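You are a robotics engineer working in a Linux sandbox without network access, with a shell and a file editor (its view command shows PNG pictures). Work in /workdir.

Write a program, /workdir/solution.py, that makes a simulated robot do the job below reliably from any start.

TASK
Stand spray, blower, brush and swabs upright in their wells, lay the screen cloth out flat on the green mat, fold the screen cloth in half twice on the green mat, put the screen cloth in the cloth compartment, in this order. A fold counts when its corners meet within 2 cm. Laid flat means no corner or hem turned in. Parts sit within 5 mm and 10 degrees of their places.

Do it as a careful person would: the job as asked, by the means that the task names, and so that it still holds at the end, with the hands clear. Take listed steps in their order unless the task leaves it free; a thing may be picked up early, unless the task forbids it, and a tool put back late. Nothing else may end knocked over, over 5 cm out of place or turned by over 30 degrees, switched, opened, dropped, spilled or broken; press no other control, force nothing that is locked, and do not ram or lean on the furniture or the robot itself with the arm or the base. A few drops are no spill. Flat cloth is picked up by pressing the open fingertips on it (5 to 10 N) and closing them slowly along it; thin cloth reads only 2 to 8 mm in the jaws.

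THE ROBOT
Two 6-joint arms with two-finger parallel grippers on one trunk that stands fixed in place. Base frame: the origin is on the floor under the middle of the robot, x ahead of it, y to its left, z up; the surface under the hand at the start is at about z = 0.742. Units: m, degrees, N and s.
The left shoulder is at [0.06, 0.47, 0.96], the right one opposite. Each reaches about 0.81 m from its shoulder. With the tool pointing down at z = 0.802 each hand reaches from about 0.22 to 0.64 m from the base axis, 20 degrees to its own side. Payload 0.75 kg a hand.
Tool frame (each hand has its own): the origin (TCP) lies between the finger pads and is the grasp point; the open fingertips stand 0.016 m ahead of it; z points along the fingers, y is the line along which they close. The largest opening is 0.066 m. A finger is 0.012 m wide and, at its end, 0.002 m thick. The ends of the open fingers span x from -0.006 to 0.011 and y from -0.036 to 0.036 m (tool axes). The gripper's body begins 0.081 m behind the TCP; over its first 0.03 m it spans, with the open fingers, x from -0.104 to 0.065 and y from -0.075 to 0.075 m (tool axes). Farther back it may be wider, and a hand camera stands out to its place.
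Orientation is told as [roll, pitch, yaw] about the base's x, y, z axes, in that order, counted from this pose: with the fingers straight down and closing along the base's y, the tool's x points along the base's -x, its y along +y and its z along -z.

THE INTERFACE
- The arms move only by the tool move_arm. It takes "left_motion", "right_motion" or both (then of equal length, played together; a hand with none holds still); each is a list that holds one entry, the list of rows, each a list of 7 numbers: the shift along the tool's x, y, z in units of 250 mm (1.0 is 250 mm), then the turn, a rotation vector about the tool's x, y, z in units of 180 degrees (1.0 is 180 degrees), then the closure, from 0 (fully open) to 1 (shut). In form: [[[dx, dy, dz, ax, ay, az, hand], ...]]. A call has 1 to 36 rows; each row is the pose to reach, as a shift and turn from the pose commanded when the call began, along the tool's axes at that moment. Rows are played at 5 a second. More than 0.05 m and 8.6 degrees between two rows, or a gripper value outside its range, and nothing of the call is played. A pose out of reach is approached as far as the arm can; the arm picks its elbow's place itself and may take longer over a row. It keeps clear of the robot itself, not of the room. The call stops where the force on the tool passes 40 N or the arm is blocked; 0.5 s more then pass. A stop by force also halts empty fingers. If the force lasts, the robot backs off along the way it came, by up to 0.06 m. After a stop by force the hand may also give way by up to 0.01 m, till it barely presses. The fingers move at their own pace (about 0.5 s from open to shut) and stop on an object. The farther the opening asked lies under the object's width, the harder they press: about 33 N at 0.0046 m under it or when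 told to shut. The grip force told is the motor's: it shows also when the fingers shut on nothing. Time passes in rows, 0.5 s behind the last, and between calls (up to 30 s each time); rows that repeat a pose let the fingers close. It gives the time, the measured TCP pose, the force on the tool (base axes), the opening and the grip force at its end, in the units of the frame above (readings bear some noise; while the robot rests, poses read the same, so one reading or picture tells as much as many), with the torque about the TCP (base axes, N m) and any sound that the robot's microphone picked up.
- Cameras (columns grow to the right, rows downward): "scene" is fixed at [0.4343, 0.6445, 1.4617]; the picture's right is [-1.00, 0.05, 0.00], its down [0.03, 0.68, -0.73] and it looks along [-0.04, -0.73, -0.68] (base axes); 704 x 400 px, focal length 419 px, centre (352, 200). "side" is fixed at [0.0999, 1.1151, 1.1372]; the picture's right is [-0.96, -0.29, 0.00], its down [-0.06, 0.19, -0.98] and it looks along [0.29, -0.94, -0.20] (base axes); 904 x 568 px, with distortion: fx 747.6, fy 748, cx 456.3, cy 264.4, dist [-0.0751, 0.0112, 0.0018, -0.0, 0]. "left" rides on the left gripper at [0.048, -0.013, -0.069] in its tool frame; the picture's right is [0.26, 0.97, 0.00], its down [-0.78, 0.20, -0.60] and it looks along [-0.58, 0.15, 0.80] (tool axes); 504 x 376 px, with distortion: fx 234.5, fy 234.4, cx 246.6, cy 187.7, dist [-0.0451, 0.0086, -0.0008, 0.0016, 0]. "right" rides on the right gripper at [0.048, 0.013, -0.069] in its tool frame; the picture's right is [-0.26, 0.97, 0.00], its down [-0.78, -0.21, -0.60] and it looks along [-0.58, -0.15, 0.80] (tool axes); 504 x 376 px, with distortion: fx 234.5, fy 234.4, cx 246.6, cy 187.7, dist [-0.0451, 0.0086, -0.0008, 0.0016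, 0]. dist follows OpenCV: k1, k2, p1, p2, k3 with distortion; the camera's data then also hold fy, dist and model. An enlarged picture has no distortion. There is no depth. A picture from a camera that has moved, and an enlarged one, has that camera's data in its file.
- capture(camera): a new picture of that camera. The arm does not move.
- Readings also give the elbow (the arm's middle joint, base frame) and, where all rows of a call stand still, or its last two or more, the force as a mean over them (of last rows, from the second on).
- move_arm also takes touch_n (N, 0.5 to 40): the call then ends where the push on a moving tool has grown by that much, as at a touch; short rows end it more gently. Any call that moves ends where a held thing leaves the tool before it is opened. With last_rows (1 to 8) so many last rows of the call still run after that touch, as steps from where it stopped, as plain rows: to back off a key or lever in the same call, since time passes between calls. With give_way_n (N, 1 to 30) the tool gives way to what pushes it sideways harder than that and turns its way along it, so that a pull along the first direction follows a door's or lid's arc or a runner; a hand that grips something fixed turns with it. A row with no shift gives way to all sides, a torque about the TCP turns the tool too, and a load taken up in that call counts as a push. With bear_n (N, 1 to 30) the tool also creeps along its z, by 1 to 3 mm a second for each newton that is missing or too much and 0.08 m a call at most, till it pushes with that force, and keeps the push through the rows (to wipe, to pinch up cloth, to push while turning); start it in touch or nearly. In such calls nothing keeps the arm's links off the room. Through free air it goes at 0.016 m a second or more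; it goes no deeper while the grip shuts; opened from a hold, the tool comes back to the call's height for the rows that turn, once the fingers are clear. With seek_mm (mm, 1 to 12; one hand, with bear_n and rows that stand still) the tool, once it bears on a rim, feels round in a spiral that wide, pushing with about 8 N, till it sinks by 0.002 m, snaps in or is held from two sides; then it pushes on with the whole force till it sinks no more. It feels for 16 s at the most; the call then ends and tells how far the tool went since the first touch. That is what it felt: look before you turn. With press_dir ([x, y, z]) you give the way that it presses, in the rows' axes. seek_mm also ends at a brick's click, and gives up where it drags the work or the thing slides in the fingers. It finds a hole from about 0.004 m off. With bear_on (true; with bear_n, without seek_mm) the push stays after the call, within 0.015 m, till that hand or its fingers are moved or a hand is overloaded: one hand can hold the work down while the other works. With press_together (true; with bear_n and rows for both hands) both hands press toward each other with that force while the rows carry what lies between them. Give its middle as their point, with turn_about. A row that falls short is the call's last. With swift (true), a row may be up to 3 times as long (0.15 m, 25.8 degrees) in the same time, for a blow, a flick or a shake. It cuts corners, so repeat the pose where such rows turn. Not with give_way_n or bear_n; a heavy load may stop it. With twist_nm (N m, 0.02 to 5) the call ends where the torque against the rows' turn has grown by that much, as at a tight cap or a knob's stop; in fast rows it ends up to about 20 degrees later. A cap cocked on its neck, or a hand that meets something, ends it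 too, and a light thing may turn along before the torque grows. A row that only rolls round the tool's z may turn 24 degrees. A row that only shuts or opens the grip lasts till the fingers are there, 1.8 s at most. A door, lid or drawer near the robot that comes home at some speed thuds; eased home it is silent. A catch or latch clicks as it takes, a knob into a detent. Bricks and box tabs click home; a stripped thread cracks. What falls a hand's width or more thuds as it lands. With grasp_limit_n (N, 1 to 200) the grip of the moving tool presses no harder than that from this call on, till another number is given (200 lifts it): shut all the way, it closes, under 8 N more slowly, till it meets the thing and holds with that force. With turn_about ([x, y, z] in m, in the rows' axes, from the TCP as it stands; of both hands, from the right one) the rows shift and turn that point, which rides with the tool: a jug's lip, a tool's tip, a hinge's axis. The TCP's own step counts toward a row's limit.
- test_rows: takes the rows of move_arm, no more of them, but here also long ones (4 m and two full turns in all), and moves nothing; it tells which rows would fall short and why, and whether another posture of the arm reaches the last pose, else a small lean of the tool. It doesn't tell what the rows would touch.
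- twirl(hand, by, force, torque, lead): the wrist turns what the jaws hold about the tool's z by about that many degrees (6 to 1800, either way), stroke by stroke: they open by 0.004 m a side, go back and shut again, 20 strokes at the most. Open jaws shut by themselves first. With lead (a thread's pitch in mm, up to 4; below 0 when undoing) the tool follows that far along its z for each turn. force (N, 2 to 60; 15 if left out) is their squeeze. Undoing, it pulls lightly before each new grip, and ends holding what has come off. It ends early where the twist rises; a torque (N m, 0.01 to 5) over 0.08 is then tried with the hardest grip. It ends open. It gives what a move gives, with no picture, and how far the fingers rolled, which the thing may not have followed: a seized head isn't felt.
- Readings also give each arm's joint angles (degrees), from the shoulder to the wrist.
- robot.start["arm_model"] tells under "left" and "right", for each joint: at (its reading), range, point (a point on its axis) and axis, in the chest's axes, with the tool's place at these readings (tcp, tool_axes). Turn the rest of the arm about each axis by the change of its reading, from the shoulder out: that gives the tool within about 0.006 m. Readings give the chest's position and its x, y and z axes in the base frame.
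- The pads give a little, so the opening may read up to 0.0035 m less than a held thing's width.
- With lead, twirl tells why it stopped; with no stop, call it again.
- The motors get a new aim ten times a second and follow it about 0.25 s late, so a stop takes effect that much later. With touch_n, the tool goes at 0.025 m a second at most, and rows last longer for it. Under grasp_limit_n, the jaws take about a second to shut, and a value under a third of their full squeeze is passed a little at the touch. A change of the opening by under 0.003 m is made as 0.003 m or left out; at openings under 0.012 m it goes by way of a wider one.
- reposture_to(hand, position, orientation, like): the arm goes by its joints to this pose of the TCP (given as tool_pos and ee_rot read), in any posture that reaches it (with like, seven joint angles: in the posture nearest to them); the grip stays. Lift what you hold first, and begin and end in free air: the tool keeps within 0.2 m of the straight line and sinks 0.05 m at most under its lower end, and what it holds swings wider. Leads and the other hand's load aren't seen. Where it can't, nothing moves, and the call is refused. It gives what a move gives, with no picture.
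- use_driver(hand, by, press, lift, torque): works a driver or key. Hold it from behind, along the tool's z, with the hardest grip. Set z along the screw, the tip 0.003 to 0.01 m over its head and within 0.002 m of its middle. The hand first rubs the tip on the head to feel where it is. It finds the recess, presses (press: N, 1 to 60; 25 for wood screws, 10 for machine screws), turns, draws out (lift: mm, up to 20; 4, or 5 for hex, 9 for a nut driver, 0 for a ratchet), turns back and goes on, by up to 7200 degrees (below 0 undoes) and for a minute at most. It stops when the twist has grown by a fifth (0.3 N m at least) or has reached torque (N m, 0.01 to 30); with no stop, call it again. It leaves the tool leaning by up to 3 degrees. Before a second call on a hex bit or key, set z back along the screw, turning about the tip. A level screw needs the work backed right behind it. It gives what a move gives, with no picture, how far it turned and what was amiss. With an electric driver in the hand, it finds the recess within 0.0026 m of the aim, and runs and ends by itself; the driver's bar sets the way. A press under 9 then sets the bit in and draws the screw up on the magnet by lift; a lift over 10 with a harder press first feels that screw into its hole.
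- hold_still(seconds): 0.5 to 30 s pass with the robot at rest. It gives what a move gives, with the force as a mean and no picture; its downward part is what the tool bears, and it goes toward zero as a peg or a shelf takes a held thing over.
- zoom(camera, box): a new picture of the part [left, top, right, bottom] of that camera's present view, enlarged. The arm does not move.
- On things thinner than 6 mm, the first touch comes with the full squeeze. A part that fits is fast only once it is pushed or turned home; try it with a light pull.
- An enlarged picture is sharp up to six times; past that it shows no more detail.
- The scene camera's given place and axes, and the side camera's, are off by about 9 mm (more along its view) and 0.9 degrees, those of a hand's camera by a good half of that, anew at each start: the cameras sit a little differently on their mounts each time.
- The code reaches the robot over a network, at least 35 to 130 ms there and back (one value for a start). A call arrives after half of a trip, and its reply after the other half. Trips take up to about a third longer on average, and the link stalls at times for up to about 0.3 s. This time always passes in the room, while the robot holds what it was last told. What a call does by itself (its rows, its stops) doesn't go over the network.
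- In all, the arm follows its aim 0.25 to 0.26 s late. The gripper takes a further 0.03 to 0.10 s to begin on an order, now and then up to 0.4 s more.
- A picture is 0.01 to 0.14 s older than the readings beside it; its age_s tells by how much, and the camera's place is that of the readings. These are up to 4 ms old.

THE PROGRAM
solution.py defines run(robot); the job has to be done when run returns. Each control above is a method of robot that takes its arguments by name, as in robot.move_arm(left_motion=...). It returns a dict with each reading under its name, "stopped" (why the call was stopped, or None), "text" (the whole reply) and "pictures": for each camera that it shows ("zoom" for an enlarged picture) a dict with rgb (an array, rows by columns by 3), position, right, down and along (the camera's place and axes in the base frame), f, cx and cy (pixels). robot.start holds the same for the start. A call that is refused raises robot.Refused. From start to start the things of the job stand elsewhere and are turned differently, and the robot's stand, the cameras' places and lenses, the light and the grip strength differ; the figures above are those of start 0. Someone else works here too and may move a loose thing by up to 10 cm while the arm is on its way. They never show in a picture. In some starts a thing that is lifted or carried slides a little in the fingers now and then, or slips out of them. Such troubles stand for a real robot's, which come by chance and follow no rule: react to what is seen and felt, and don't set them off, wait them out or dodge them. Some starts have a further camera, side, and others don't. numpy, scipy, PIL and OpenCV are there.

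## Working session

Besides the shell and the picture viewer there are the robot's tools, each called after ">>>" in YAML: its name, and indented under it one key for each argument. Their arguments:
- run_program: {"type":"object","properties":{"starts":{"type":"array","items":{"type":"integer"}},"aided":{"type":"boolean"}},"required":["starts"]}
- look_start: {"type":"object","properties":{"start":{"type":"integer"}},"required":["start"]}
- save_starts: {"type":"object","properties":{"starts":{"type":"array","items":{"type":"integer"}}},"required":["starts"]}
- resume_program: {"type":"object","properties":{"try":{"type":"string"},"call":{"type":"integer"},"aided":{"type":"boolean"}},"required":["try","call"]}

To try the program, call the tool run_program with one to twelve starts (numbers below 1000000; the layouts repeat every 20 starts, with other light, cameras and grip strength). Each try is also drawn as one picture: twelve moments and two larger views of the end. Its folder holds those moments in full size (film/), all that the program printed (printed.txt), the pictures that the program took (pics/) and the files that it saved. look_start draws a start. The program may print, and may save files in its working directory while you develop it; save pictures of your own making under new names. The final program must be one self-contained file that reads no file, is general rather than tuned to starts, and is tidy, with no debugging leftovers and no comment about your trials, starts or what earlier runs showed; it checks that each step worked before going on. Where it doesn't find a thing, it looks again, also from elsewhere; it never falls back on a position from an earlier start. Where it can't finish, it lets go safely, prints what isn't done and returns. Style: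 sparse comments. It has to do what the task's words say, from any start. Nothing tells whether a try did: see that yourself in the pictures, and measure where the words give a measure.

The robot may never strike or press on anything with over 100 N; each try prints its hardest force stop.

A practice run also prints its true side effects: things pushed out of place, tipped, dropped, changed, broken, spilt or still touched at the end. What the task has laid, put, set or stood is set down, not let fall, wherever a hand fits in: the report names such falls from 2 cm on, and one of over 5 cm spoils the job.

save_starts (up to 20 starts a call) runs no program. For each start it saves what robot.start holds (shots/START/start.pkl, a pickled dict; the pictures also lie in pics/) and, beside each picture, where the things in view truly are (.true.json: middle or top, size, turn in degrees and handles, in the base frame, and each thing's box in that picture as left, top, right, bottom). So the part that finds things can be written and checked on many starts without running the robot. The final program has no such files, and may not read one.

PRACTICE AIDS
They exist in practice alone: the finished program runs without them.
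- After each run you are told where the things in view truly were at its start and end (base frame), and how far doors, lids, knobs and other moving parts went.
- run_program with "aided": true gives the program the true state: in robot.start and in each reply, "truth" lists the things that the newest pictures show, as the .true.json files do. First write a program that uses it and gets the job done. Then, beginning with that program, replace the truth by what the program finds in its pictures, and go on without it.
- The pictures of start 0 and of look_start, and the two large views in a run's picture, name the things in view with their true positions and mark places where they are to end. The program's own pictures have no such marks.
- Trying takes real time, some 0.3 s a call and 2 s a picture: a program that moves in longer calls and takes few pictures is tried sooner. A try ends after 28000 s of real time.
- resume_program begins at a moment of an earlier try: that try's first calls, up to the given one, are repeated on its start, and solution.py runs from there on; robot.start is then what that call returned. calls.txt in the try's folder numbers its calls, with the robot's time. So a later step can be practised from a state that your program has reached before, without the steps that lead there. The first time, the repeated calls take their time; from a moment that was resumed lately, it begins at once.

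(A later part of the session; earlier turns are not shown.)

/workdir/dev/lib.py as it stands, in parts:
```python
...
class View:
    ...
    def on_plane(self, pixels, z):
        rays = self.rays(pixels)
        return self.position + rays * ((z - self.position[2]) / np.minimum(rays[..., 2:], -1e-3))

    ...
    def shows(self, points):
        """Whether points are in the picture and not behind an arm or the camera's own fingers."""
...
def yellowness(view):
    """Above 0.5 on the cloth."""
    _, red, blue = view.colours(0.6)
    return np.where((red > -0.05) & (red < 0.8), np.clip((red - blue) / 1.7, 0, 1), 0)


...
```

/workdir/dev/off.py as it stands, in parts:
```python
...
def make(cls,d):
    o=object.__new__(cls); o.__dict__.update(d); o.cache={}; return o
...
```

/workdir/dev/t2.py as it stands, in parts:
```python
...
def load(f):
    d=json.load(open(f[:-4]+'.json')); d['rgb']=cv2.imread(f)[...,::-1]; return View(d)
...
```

View /workdir/tmp/m1.png

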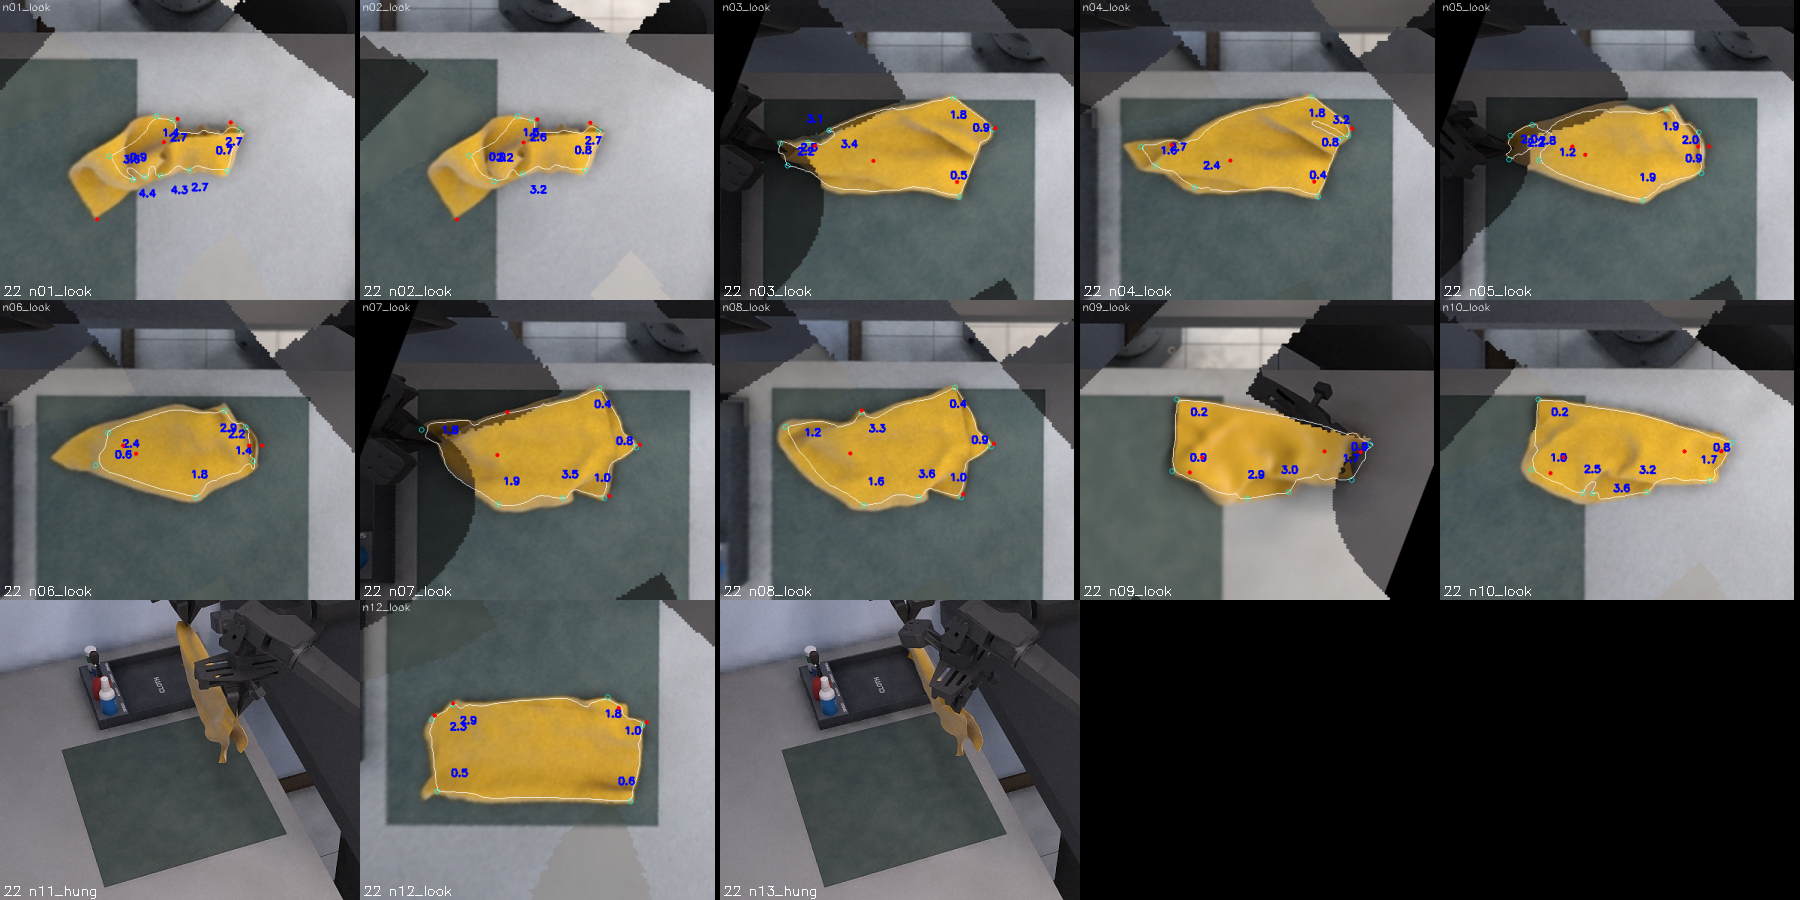

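```bash
cd /workdir
cat > dev/t21.py <<'EOF'
from off import *
ims=[]
for f in sys.argv[1:]:
    vs,t=pickle.load(open(f,'rb'))
    for d in vs[:2]:
        v=make(View,d); im=np.ascontiguousarray(v.rgb).copy()
        px=np.moveaxis(np.mgrid[0:v.size[0]:2,0:v.size[1]:2],0,-1).astype(float); P=v.on_plane(px,.743); sh=cv2.resize(v.shows(P).T.astype(np.uint8),tuple(v.size),interpolation=0)
        im=(255*(im/255.)**.6).astype(np.uint8)
        cv2.drawContours(im,cv2.findContours(sh,cv2.RETR_LIST,1)[0],-1,(255,0,0),1); cv2.drawContours(im,cv2.findContours((yellowness(v)>.5).astype(np.uint8),cv2.RETR_LIST,1)[0],-1,(0,0,255),1); ims.append(im)
cv2.imwrite('/workdir/tmp/m1.png',np.vstack([np.hstack(ims[k:k+2]) for k in range(0,len(ims),2)])[...,::-1])
EOF
cd dev; python3 t21.py ../runs/038_start22/n01_look.pkl ../runs/038_start22/n06_look.pkl
```

```text
(no output)
```

View /workdir/tmp/m1.png

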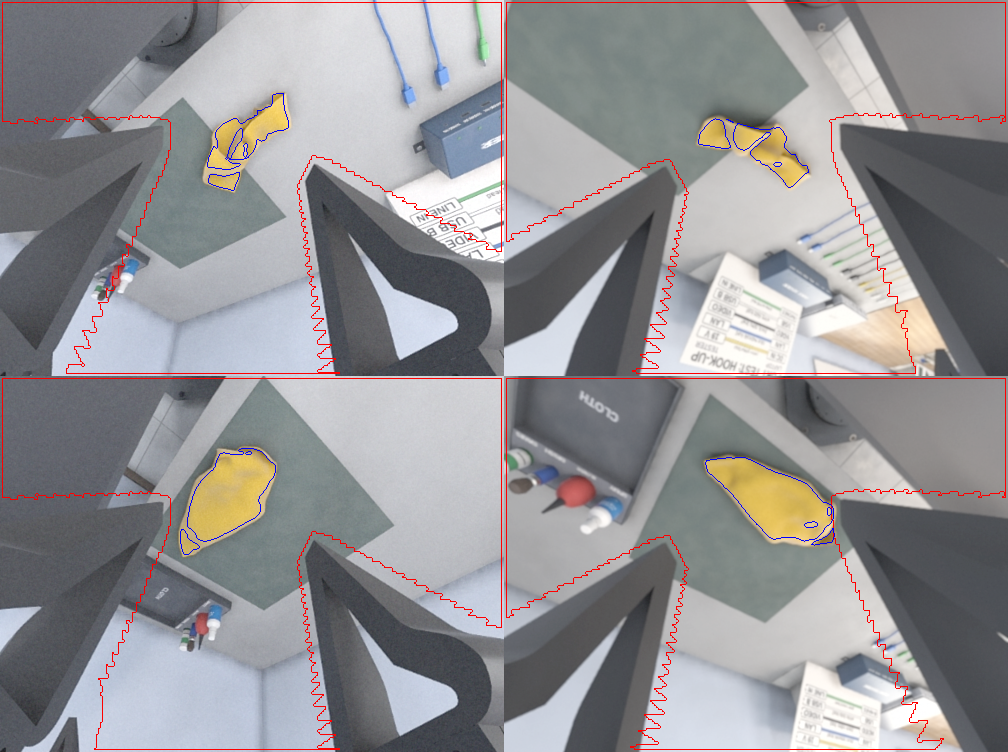

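```bash
cd /workdir; wc -l src/*.py dev/*.py; cat src/e_sheet.py
```

```text
   200 src/a_geometry.py
   378 src/b_arms.py
   189 src/c_calibration.py
   278 src/d_items.py
   120 src/e_sheet.py
   366 src/f_wells.py
   278 src/g_cloth.py
    69 src/h_folds.py
    40 dev/base0.py
     8 dev/build.py
    12 dev/cam0.py
    92 dev/devtools.py
    62 dev/fit0.py
    46 dev/fit1.py
    40 dev/fit2.py
    20 dev/fit3.py
    19 dev/fit4.py
  1895 dev/lib.py
    13 dev/mont.py
    18 dev/off.py
   195 dev/old_flatten.py
    11 dev/sheet.py
    14 dev/t1.py
    15 dev/t10.py
    18 dev/t11.py
    14 dev/t12.py
    14 dev/t13.py
    21 dev/t14.py
     9 dev/t15.py
    17 dev/t16.py
    10 dev/t17.py
    18 dev/t18.py
    13 dev/t19.py
     7 dev/t2.py
    13 dev/t20.py
    10 dev/t21.py
     6 dev/t3.py
    22 dev/t4.py
    12 dev/t5.py
    20 dev/t6.py
    20 dev/t7.py
    12 dev/t8.py
    13 dev/t9.py
    22 dev/x1.py
    33 dev/x10.py
    17 dev/x11.py
    14 dev/x12.py
    19 dev/x13.py
    20 dev/x14.py
    26 dev/x15.py
     7 dev/x16.py
    15 dev/x17.py
     8 dev/x18.py
     5 dev/x19.py
    26 dev/x2.py
    22 dev/x3.py
    12 dev/x4.py
    24 dev/x5.py
     9 dev/x6.py
    33 dev/x7.py
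    11 dev/x8.py
    24 dev/x9.py
    58 dev/xlib.py
  5052 total
# ---------------------------------------------------------------- seeing the cloth

CLOTH = 0.29
CLOTH_Z = MAT_Z + 0.001


def yellowness(view):
    """Above 0.5 on the cloth."""
    _, red, blue = view.colours(0.6)
    return np.where((red > -0.05) & (red < 0.8), np.clip((red - blue) / 1.7, 0, 1), 0)


class Vertex:
    """A convex bend of the cloth's outline, with the two edges that leave it."""

    def __init__(self, outline, index):
        self.tip = outline[index]
        self.edges, anchors, runs = [], [], []
        for way in (-1, 1):
            points = outline[(index + way * np.arange(4, len(outline) // 2)) % len(outline)]
            middle = points[:16].mean(0)
            along = np.linalg.svd(points[:16] - middle)[2][0]
            along *= np.sign(along @ (middle - self.tip))
            reach = (points - self.tip) @ along
            astray = abs((points - middle) @ left_of(along)) > 0.004 + 0.1 * reach
            self.edges.append(along)
            anchors.append(middle)
            runs.append(reach[np.argmax(np.r_[astray[1:], True])])
        self.run = min(runs)
        self.inward = unit(sum(self.edges))
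        self.angle = np.degrees(np.arccos(np.clip(self.edges[0] @ self.edges[1], -1, 1)))
        normals = left_of(np.array(self.edges))
        self.normals = normals * np.sign(normals @ self.inward)[:, None]
        self.point = self.tip
        if 50 < self.angle < 130:
            self.point = np.linalg.solve(self.normals, (self.normals * anchors).sum(1))
        self.blunt = norm(self.point - self.tip)
        self.flaw = abs(self.angle - 90) / 25 + self.blunt / 0.025 + max(0.0, 1 - self.run / 0.09)

    def hems(self, toward=None):
        """Places beside it to pinch, as (cost, point on the hem, way into the cloth)."""
        return [(0.0 if toward is None else 2 * (1 - edge @ unit(toward)), self.point + 0.012 * edge, normal)
                for edge, normal in zip(self.edges, self.normals)]


class Sheet:
    """The cloth's outline on the table."""

    def __init__(self, grid, mask, z):
        cells = max(cv2.findContours(mask.astype(np.uint8), cv2.RETR_EXTERNAL, cv2.CHAIN_APPROX_NONE)[0], key=len)
        rough = gaussian_filter(grid.points(cells[:, 0]), (1.2, 0), mode="wrap")
        rough = np.vstack([rough, rough[:1]])
        length = np.r_[0, np.cumsum(norm(np.diff(rough, axis=0)))]
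        outline = np.stack([np.interp(np.arange(0, length[-1], 0.002), length, c) for c in rough.T], -1)
        area = (left_of(outline) * np.roll(outline, -1, 0)).sum() / 2
        self.grid, self.mask, self.z = grid, mask, z
        self.outline, self.area = outline[::1 if area > 0 else -1], abs(area)
        self.centre = grid.xy[mask].mean(0)
        self.box = Rectangle.around(self.outline)
        before = self.outline - np.roll(self.outline, 10, 0)
        after = np.roll(before, -10, 0)
        bend = np.degrees(np.arctan2((left_of(before) * after).sum(1), (before * after).sum(1)))
        self.bend, self.normals = bend, left_of(unit(np.roll(self.outline, -4, 0) - np.roll(self.outline, 4, 0)))
        peaks = (bend > 28) & (bend == np.max([np.roll(bend, k) for k in range(-10, 11)], 0))
        self.vertices = [Vertex(self.outline, k) for k in np.flatnonzero(peaks)]

    def nearest(self, point):
        return min(self.vertices, key=lambda v: norm(v.point - point))

    def covers(self, points):
        return sample(np.float32(self.mask), self.grid.cells(points), 0) > 0.5

    def shift_in(self, view, spot):
        """How far the outline near a spot lies from where it was, by a closer view."""
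        near = (norm(self.outline - spot) < 0.07) & view.shows(np.c_[self.outline, np.full(len(self.outline), self.z)])
        tries = np.mgrid[-10:11, -10:11].reshape(2, -1).T / 1000
        yellow = cv2.GaussianBlur(np.float32(yellowness(view) > 0.5), (0, 0), 1.5)
        inner, outer = (self.outline[near] + tries[:, None] + step * self.normals[near] for step in (0.0025, -0.0025))
        inner, outer = (sample(yellow, view.project(np.dstack([xy, np.full(xy.shape[:2], self.z)])), 0) for xy in (inner, outer))
        rating = (inner - outer).sum(1) / (near.sum() + 3) - 12 * norm(tries)
        log("shift", tries[rating.argmax()], round(rating.max(), 2), near.sum())
        if rating.max() < 0.3:
            raise Lost
        return tries[rating.argmax()]

    def gap_to(self, points):
        return norm(np.asarray(points)[..., None, :] - self.outline).min(-1)

    def fills(self, size, within):
        """Whether the outline is a full rectangle of this size."""
        corners = self.box.corners()
        rim = np.concatenate([np.linspace(a, b, 20) for a, b in zip(corners, np.roll(corners, 1, 0))])
        return abs(np.sort(self.box.size) - np.sort(size)).max() < within and self.gap_to(rim).max() < within


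def sheet_in(views, z):
    """The cloth where all hand cameras that see a place show it, or None. The scene camera fills in the rest."""
    grid = Raster((0.12, -0.75), (0.85, 0.55), 0.0015)
    points = np.dstack([grid.xy, np.full(grid.shape, z)])[::3, ::3]
    yellow = np.array([grid.warp(view, yellowness(view), z) > 0.5 for view in views])
    shown = np.array([cv2.resize(view.shows(points).astype(np.uint8), grid.shape[::-1]) > 0 for view in views[:-1]])
    mask = np.where(shown.any(0), (yellow[:-1] | ~shown).all(0), yellow.any(0))
    parts = blobs(morph(mask, cv2.MORPH_CLOSE, 5), 1000)
    return Sheet(grid, parts[0], z) if parts else None


def see_cloth(rig, around, sides=HANDS, distance=0.48, z=CLOTH_Z):
    """Looks at the cloth with these hands, and again from elsewhere if it is not where it was thought."""
    for elsewhere in ((0.38, 0.15), (0.45, -0.15), (0.42, -0.4), (0.55, 0.2), (0.42, 0.0)):
        rig.lift(*sides, height=0.9)
        rig.move(speed=0.22, closures=dict.fromkeys(sides, 0.0),
                 **{side: rig.vantage(side, at(around, z), distance) for side in sides})
        region = at(around, z) + 0.25 * np.array(list(itertools.product((-1, 1), (-1, 1), (0,))))
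        views = [rig.look(side) for side in sides] + [rig.look_at("scene", region, 1.0)]
        sheet = sheet_in(views, z)
        if sheet and norm(sheet.centre - around) < 0.13:
            sheet.views = views
            return sheet
        around = sheet.centre if sheet else np.array(elsewhere)
    raise GiveUp("the cloth was not found")
```

```bash
cd /workdir; cat src/g_cloth.py; cat src/h_folds.py
```

```text
# ---------------------------------------------------------------- spreading the cloth

PINCH = 0.046
PINCH_FORCE = 7
CLEAN = 1.0
HALF = CLOTH / 2
SIGN = {"left": 1, "right": -1}
ROUNDS = 7
# The fingertips' x from the mat's middle and their height as the cloth hangs and as it is laid.
HANG = (-0.1, 0.315)
LAY = [(-0.22, 0.295), (-0.16, 0.263), (0.08, 0.048), (0.118, 0.01)]


def other_than(side):
    return HANDS[side == "left"]


class Fingers:
    """The two hands as they take, carry and put down cloth."""

    def __init__(self, rig, obstacles):
        self.rig, self.arms, self.obstacles = rig, rig.arms, obstacles

    def holding(self):
        return [side for side in HANDS if self.arms[side].closure > 0.9]

    def tip(self, side):
        return tip_of(self.arms[side].pose)

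    def pose(self, side, xy, z, yaw):
        """The pose with the fingertips there."""
        pose = self.arms[side].reach(at(xy, z), yaw, ahead=TIP)
        if pose is None:
            raise Lost
        return pose

    def choose(self, side, hems, keys=lambda way: (), swings=(0, 20, -20, 40, -40), opening=PINCH):
        """The cost and pose of the best pinch on one of these hems from which the key points can be reached."""
        arm, choices = self.arms[side], []
        for (cost, point, way), swing, turn in itertools.product(hems, swings, (90, -90)):
            closing = bearing(way) + swing
            pose = arm.level(at(point + way * opening / 2 - towards(closing) * opening / 2, CLOTH_Z), closing + turn)
            if pose is None or room([pose, raised(pose, 0.05)], opening, self.obstacles) < 0.006:
                continue
            route = [pose, arm.reach(pose[0] + 0.12 * UP, closing + turn)]
            route += [arm.reach(key, closing + turn + more, ahead=TIP) for key, more in keys(way)]
            if all(route):
                rolls = np.array([wrap(arm.yaw(step) - arm.outward(step[0])) for step in route])
                if abs(np.diff(rolls)).max() < 170:
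                    choices.append((cost + abs(swing) / 20 + lean_of(pose) / 20 + abs(rolls).max() / 120, pose))
        return min(choices, key=lambda choice: choice[0], default=None)

    def touch(self, sheet, poses, opening=PINCH, height=0.002):
        """Checks from close by that the cloth is still there, and presses the open fingertips on it."""
        rig = self.rig
        rig.move(speed=0.22, closures=dict.fromkeys(poses, 1 - opening / JAW),
                 **{side: self.arms[side].above(pose, 0.12) for side, pose in poses.items()})
        if sheet:
            poses = {side: (pose[0] + at(sheet.shift_in(rig.look(side), tip_of(pose)[:2]), 0), pose[1])
                     for side, pose in poses.items()}
        stopped = rig.move(speed=0.14, **{side: raised(pose, height + 0.02) for side, pose in poses.items()})
        rig.settle(*poses, within=0.0015)
        if stopped or any(norm(self.arms[side].pose[0] - self.arms[side].goal[0]) > 0.008 for side in poses):
            raise Lost
        rig.move(speed=0.06, relax=False, **{side: raised(pose, height) for side, pose in poses.items()})
        for side in poses:
            rig.press(side, PINCH_FORCE, bear_on=True)

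    def pinch(self, sheet, poses, opening=PINCH, height=0.002):
        self.touch(sheet, poses, opening, height)
        for side in poses:
            for rows in (6, 2, 2):
                if not self.rig.press(side, PINCH_FORCE, 0.0, rows=rows):
                    break
        self.carry(0.08, **{side: raised(self.arms[side].goal, 0.025) for side in poses})
        log("pinched", [(side, self.arms[side].gap) for side in poses])

    def scoop(self, sheet, point, way, keys):
        """Takes all layers at an edge with the right hand: one finger stays on them, the other sweeps in."""
        arm = self.arms["right"]
        choice = self.choose("right", [(0, point + way * (PINCH / 2 - 0.006), way)], keys, (0,))
        if choice is None:
            raise Lost
        axes = rotation(np.radians(-3) * at(left_of(way), 0)) @ choice[1][1]
        self.touch(sheet, {"right": (tip_of(choice[1]) - TIP * axes[:, 2], axes)})
        position, axes = arm.aim
        plan = [(arm.inverse(position + at(way, 0) * PINCH / 2 * part, axes, arm.wanted), arm.closure + (1 - arm.closure) * part)
                for part in np.arange(1, 9) / 8]
        if self.rig.send({"right": plan}, bear_n=PINCH_FORCE, press_dir=(-UP @ axes).tolist()):
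            self.rig.press("right", PINCH_FORCE, 0.0, rows=2)
        arm.aim = (at(arm.aim[0], arm.forward(arm.joints)[0][2]), arm.aim[1])
        arm.goal, arm.wanted, arm.aim_known = arm.pose, arm.joints, False
        return arm.yaw(choice[1])

    def carry(self, speed, **routes):
        stopped = self.rig.move(speed=speed, **routes)
        if stopped or any(self.arms[side].gap < 0.0006 for side in routes):
            raise Lost

    def release(self, *sides, opening=0.03):
        if sides:
            self.rig.jaws(dict.fromkeys(sides, opening), rows=3)
            self.rig.lift(*sides)

    def put_down(self):
        """Lays down whatever still hangs from a hand, and lifts both hands clear."""
        self.release(*[side for side in self.holding() if self.arms[side].gap < 0.0006])
        sides = self.holding()
        high = [side for side in sides if self.tip(side)[2] > MAT_Z + 0.04]
        if len(sides) == 1 and high:
            self.rig.park(other_than(sides[0]))
        routes = {side: self.arms[side].reach(np.array([0.5, SIGN[side] * 0.08 - 0.03, MAT_Z + 0.015]),
                                              self.arms[side].yaw(self.arms[side].goal), ahead=TIP) for side in high}
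        if routes and all(routes.values()):
            self.rig.move(**routes)
        self.release(*sides)
        self.rig.lift(*HANDS)


class Spreader:
    """Works the cloth out of its heap until it lies flat on the mat."""

    def __init__(self, fingers, mat):
        self.fingers, self.rig, self.mat = fingers, fingers.rig, mat
        self.around = mat.point([-0.1, 0.22])

    def look(self):
        sheet = see_cloth(self.rig, self.around, [side for side in HANDS if side not in self.fingers.holding()])
        self.around = sheet.centre
        note("look", self.rig, sheet)
        return sheet

    def is_flat(self, sheet):
        return (sheet.fills((CLOTH, CLOTH), 0.012) and abs(sheet.box.yaw) < 15
                and (abs(self.mat.local(sheet.box.corners())) < self.mat.size / 2).all())

    def draw_out(self, sheet, corner):
        """Hangs the cloth up by a corner, or else by its middle, and draws it out. Gives the hand that holds it."""
        if corner:
            hems, inward, swings = corner.hems(), corner.inward, (0, 20, -20)
        else:
            depth = cv2.distanceTransform(sheet.mask.astype(np.uint8), cv2.DIST_L2, 3)
            middle = sheet.grid.xy[np.unravel_index(depth.argmax(), depth.shape)]
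            hems, inward, swings = [(0, middle, way) for way in towards(np.arange(0, 180, 30)).T], None, (0,)
        spot, choices = hems[0][1], []
        for side, sign in SIGN.items():
            turn = 0 if inward is None else wrap(-90 * sign - bearing(inward))
            top, end = np.array([0.35, -0.1 * sign]), np.array([0.35, 0.27 * sign])
            keys = [(at(spot, 0.9), 0), (at((spot + top) / 2, 1.1), turn / 2), (at(top, 1.15), turn),
                    (at(end - [0, 0.03 * sign], 0.775), turn), (at(end, 0.758), turn)]
            choice = self.fingers.choose(side, hems, lambda way: keys, swings)
            if choice:
                choices.append((choice[0], side, choice[1], keys))
        if not choices:
            return None
        _, side, pose, keys = min(choices, key=lambda choice: choice[0])
        self.rig.park(other_than(side))
        self.fingers.pinch(sheet if corner else None, {side: pose}, height=0.002 if corner else 0.012)
        self.around = keys[-1][0][:2] - [0, 0.22 * SIGN[side]]
        yaw = self.rig.arms[side].yaw(pose)
        self.fingers.carry(0.19, **{side: [self.fingers.pose(side, key, key[2], yaw + turn) for key, turn in keys]})
        return side

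    def lay_points(self, side, span, steps):
        """Fingertip places, from steps of (x from the mat's middle, height), with the hands this far apart."""
        return [at(self.mat.point([x, -0.11 + span * (side == "left")]), MAT_Z + height) for x, height in steps]

    def plan_lay(self, hems, held=None):
        """The cost, the pinches and the turn that bring two places on the cloth side by side; or None."""
        spots = {side: self.fingers.tip(side)[:2] if side == held else hems[side][0][1] for side in HANDS}
        line = spots["left"] - spots["right"]
        turn, poses = wrap(self.mat.yaw + 90 - bearing(line)), {}
        cost = abs(turn) / 60
        if line[1] < -0.05:
            return None
        for side in HANDS:
            keys = [(point, turn) for point in self.lay_points(side, norm(line), [HANG] + LAY)]
            arm = self.rig.arms[side]
            if side == held:
                continue
            choice = self.fingers.choose(side, hems[side], lambda way: keys)
            if choice is None:
                return None
            cost, poses[side] = cost + choice[0], choice[1]
        return cost, poses, turn

    def yaw_for(self, side, yaw, points):
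        """The yaw nearest to this one that the hand can have at all these points."""
        for change in sorted(range(-180, 180, 15), key=abs):
            if all(self.rig.arms[side].reach(point, yaw + change, ahead=TIP) for point in points):
                return yaw + change
        raise Lost

    def lay(self, sheet, poses, turn):
        """Hangs the cloth up between both hands, pulls it taut and lays it down from near to far."""
        fingers, arms = self.fingers, self.rig.arms
        fingers.pinch(sheet, poses)
        self.around = self.mat.point([-0.03, 0.03])
        span = norm(fingers.tip("left") - fingers.tip("right"))
        yaws = {side: self.yaw_for(side, arm.yaw(arm.goal) + turn, self.lay_points(side, span, [HANG] + LAY))
                for side, arm in arms.items()}

        def routes(steps):
            return {side: [fingers.pose(side, point, point[2], yaws[side]) for point in self.lay_points(side, span, steps)]
                    for side in HANDS}

        fingers.carry(0.17, **{side: [arms[side].above(arms[side].goal, 0.06)] + route for side, route in routes([HANG]).items()})
        for _ in range(2):
            self.rig.press("right", 2, rows=15, way=-at(self.mat.axes[1], 0))
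            span, before = norm(fingers.tip("left") - fingers.tip("right")) - 0.002, span
            if span < before + 0.035:
                break
        log("span", span, [arm.gap for arm in arms.values()])
        note("hung", self.rig)
        fingers.carry(0.17, **routes(LAY[:1]))
        fingers.carry(0.14, **routes(LAY[1:]))

    def lay_by_corners(self, sheet):
        """Lays the cloth by two clean corners that look like the ends of one hem, if there are such."""
        plans = []
        for a, b in itertools.permutations([v for v in sheet.vertices if v.flaw < CLEAN], 2):
            line = a.point - b.point
            bent = sum(1 - max(edge @ unit(way) for edge in v.edges) for v, way in ((a, -line), (b, line)))
            if CLOTH - 0.06 < norm(line) < CLOTH + 0.015 and bent < 0.4:
                plan = self.plan_lay({"left": a.hems(-line), "right": b.hems(line)})
                if plan:
                    plans.append((plan[0] + 2 * (a.flaw + b.flaw) + 5 * bent, *plan[1:]))
        if plans:
            self.lay(sheet, *min(plans, key=lambda plan: plan[0])[1:])
            self.fingers.release(*HANDS)
        return bool(plans)

    def widen(self, held):
        """With one place held, lays the cloth by a second one: the next corner, or else a hem far away."""
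        free, cornered = other_than(held), None
        for _ in range(3):
            sheet, anchor = self.look(), self.fingers.tip(held)[:2]
            reach = norm(sheet.outline - anchor)
            cornered = reach.max() > 0.345 if cornered is None else cornered
            clean = sorted((v for v in sheet.vertices if v.flaw < CLEAN and norm(v.point - anchor) > 0.12), key=lambda v: v.flaw)
            log("widen", held, reach.max(), [(v.point, round(v.flaw, 2), round(norm(v.point - anchor), 3)) for v in clean])
            if clean and not cornered:
                return
            for vertex in clean:
                line = anchor - vertex.point
                if CLOTH - 0.06 < norm(line) < CLOTH + 0.01 and max(edge @ unit(line) for edge in vertex.edges) > 0.85:
                    plan = self.plan_lay({free: vertex.hems(line)}, held)
                    if plan:
                        return self.lay(sheet, *plan[1:])
            aside = norm(sheet.outline - sheet.outline[reach.argmax()])
            fits = ((abs(aside - 0.085) < 0.03) & (abs(sheet.bend) < 20) & (reach > 0.2)
                    & sheet.covers(sheet.outline + 0.032 * sheet.normals))
            hems = sorted(((abs(aside[k] - 0.08) / 0.02 + abs(sheet.bend[k]) / 15 - reach[k] / 0.03, sheet.outline[k], sheet.normals[k])
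                           for k in np.flatnonzero(fits)[::3]), key=lambda hem: hem[0])
            plan = next(filter(None, (self.plan_lay({free: [hem]}, held) for hem in hems)), None)
            if plan is None:
                return
            self.lay(sheet, *plan[1:])
            self.fingers.release(free)
            if not cornered:
                return

    def spread(self):
        for _ in range(ROUNDS):
            sheet = self.look()
            if self.is_flat(sheet):
                return sheet
            try:
                if not self.lay_by_corners(sheet):
                    corners = sorted((v for v in sheet.vertices if v.flaw < CLEAN),
                                     key=lambda v: v.flaw - 4 * norm(v.point - sheet.centre))
                    held = next(filter(None, (self.draw_out(sheet, corner) for corner in corners + [None])), None)
                    if held:
                        self.widen(held)
            except Lost:
                log("LOST", traceback.format_exc().split("\n")[-8:-2])
            self.fingers.put_down()
        raise GiveUp("the cloth could not be laid flat")
# ---------------------------------------------------------------- folding and stowing the cloth

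# Parts of the way and heights of the fingertips in the first fold and in the second.
FIRST_ARC = [(0.1, 0.04), (0.42, 0.125), (0.58, 0.125), (0.93, 0.04), (1.0, 0.018)]
SECOND_ARC = [(0.1, 0.04), (0.42, 0.11), (0.58, 0.11), (0.93, 0.045), (1.0, 0.025)]


def arc(start, end, steps):
    return [at(start + (end - start) * part, MAT_Z + height) for part, height in steps]


class Folder:
    """Folds the flat cloth from near to far, then from right to left, and slides it into the case."""

    def __init__(self, fingers, mat, packer):
        self.fingers, self.rig, self.mat, self.packer = fingers, fingers.rig, mat, packer

    def fold_first(self, sheet):
        box, poses, ends = sheet.box, {}, {}
        for side, sign in SIGN.items():
            near, far = (box.point(box.size / 2 * (x, sign)) for x in (-1, 1))
            start, ends[side] = near - 0.012 * sign * box.axes[1], far - 0.012 * sign * box.axes[1] - 0.02 * box.axes[0]
            keys = [(point, 0) for point in arc(start, ends[side], FIRST_ARC)]
            choice = self.fingers.choose(side, [(0, start, box.axes[0])], lambda way: keys, (0,))
            if choice is None:
                raise Lost
            poses[side] = choice[1]
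        self.fingers.pinch(sheet, poses)
        self.fingers.carry(0.1, **{side: [self.fingers.pose(side, point, point[2], self.rig.arms[side].yaw(pose))
                                          for point in arc(self.fingers.tip(side)[:2], ends[side], FIRST_ARC)]
                                   for side, pose in poses.items()})
        self.rig.settle(*HANDS)
        self.fingers.release(*HANDS)
        strip = see_cloth(self.rig, box.point([HALF / 2, 0]), distance=0.4, z=CLOTH_Z + 0.002)
        note("strip", self.rig, strip)
        return strip

    def fold_second(self, strip):
        box = strip.box
        near, far = (box.point([0, sign * box.size[1] / 2]) for sign in (-1, 1))
        self.rig.park("left")
        yaw = self.fingers.scoop(strip, near, box.axes[1], lambda way: [(point, 0) for point in arc(near, far, SECOND_ARC)])
        start = self.fingers.tip("right")[:2]
        end = far - box.axes[1] * ((start - near) @ box.axes[1] + 0.008)
        self.fingers.carry(0.1, right=[self.fingers.pose("right", point, point[2], yaw) for point in arc(start, end, SECOND_ARC)])
        log("second", start, near, end, self.rig.arms["right"].gap)
        self.fingers.release("right", opening=0.045)
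        packet = see_cloth(self.rig, box.point([0, HALF / 2]), distance=0.36, z=CLOTH_Z + 0.004)
        note("packet", self.rig, packet)
        return packet

    def stow(self, packet):
        self.packer.find_case()
        box, case = packet.box, self.packer.case
        near, turn = box.point([0, -box.size[1] / 2]), case.yaw - box.yaw

        def keys(depth):
            end = -box.size[1] / 2 + depth + 0.015
            points = [(case.point([COMPARTMENT[0], y]), z) for y, z in ((0.255, 0.82), (0.125, 0.83), (0.015, 0.83), (end, 0.8), (end, 0.77))]
            return [(at(near + depth * box.axes[1], 0.78), 0)] + [(at(xy, z), turn) for xy, z in points]

        yaw = self.fingers.scoop(packet, near, box.axes[1], lambda way: keys(0.04))
        depth = (self.fingers.tip("right")[:2] - near) @ box.axes[1]
        self.fingers.carry(0.09, right=[self.fingers.pose("right", point, point[2], yaw + more) for point, more in keys(depth)])
        self.fingers.release("right", opening=0.04)
        packet = see_cloth(self.rig, case.point(COMPARTMENT), ["right"], 0.3, FLOOR_Z + 0.005)
        note("stowed", self.rig, packet)
        log("off", case.local(packet.box.centre) - COMPARTMENT, packet.box.yaw - case.yaw)
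        return packet
```

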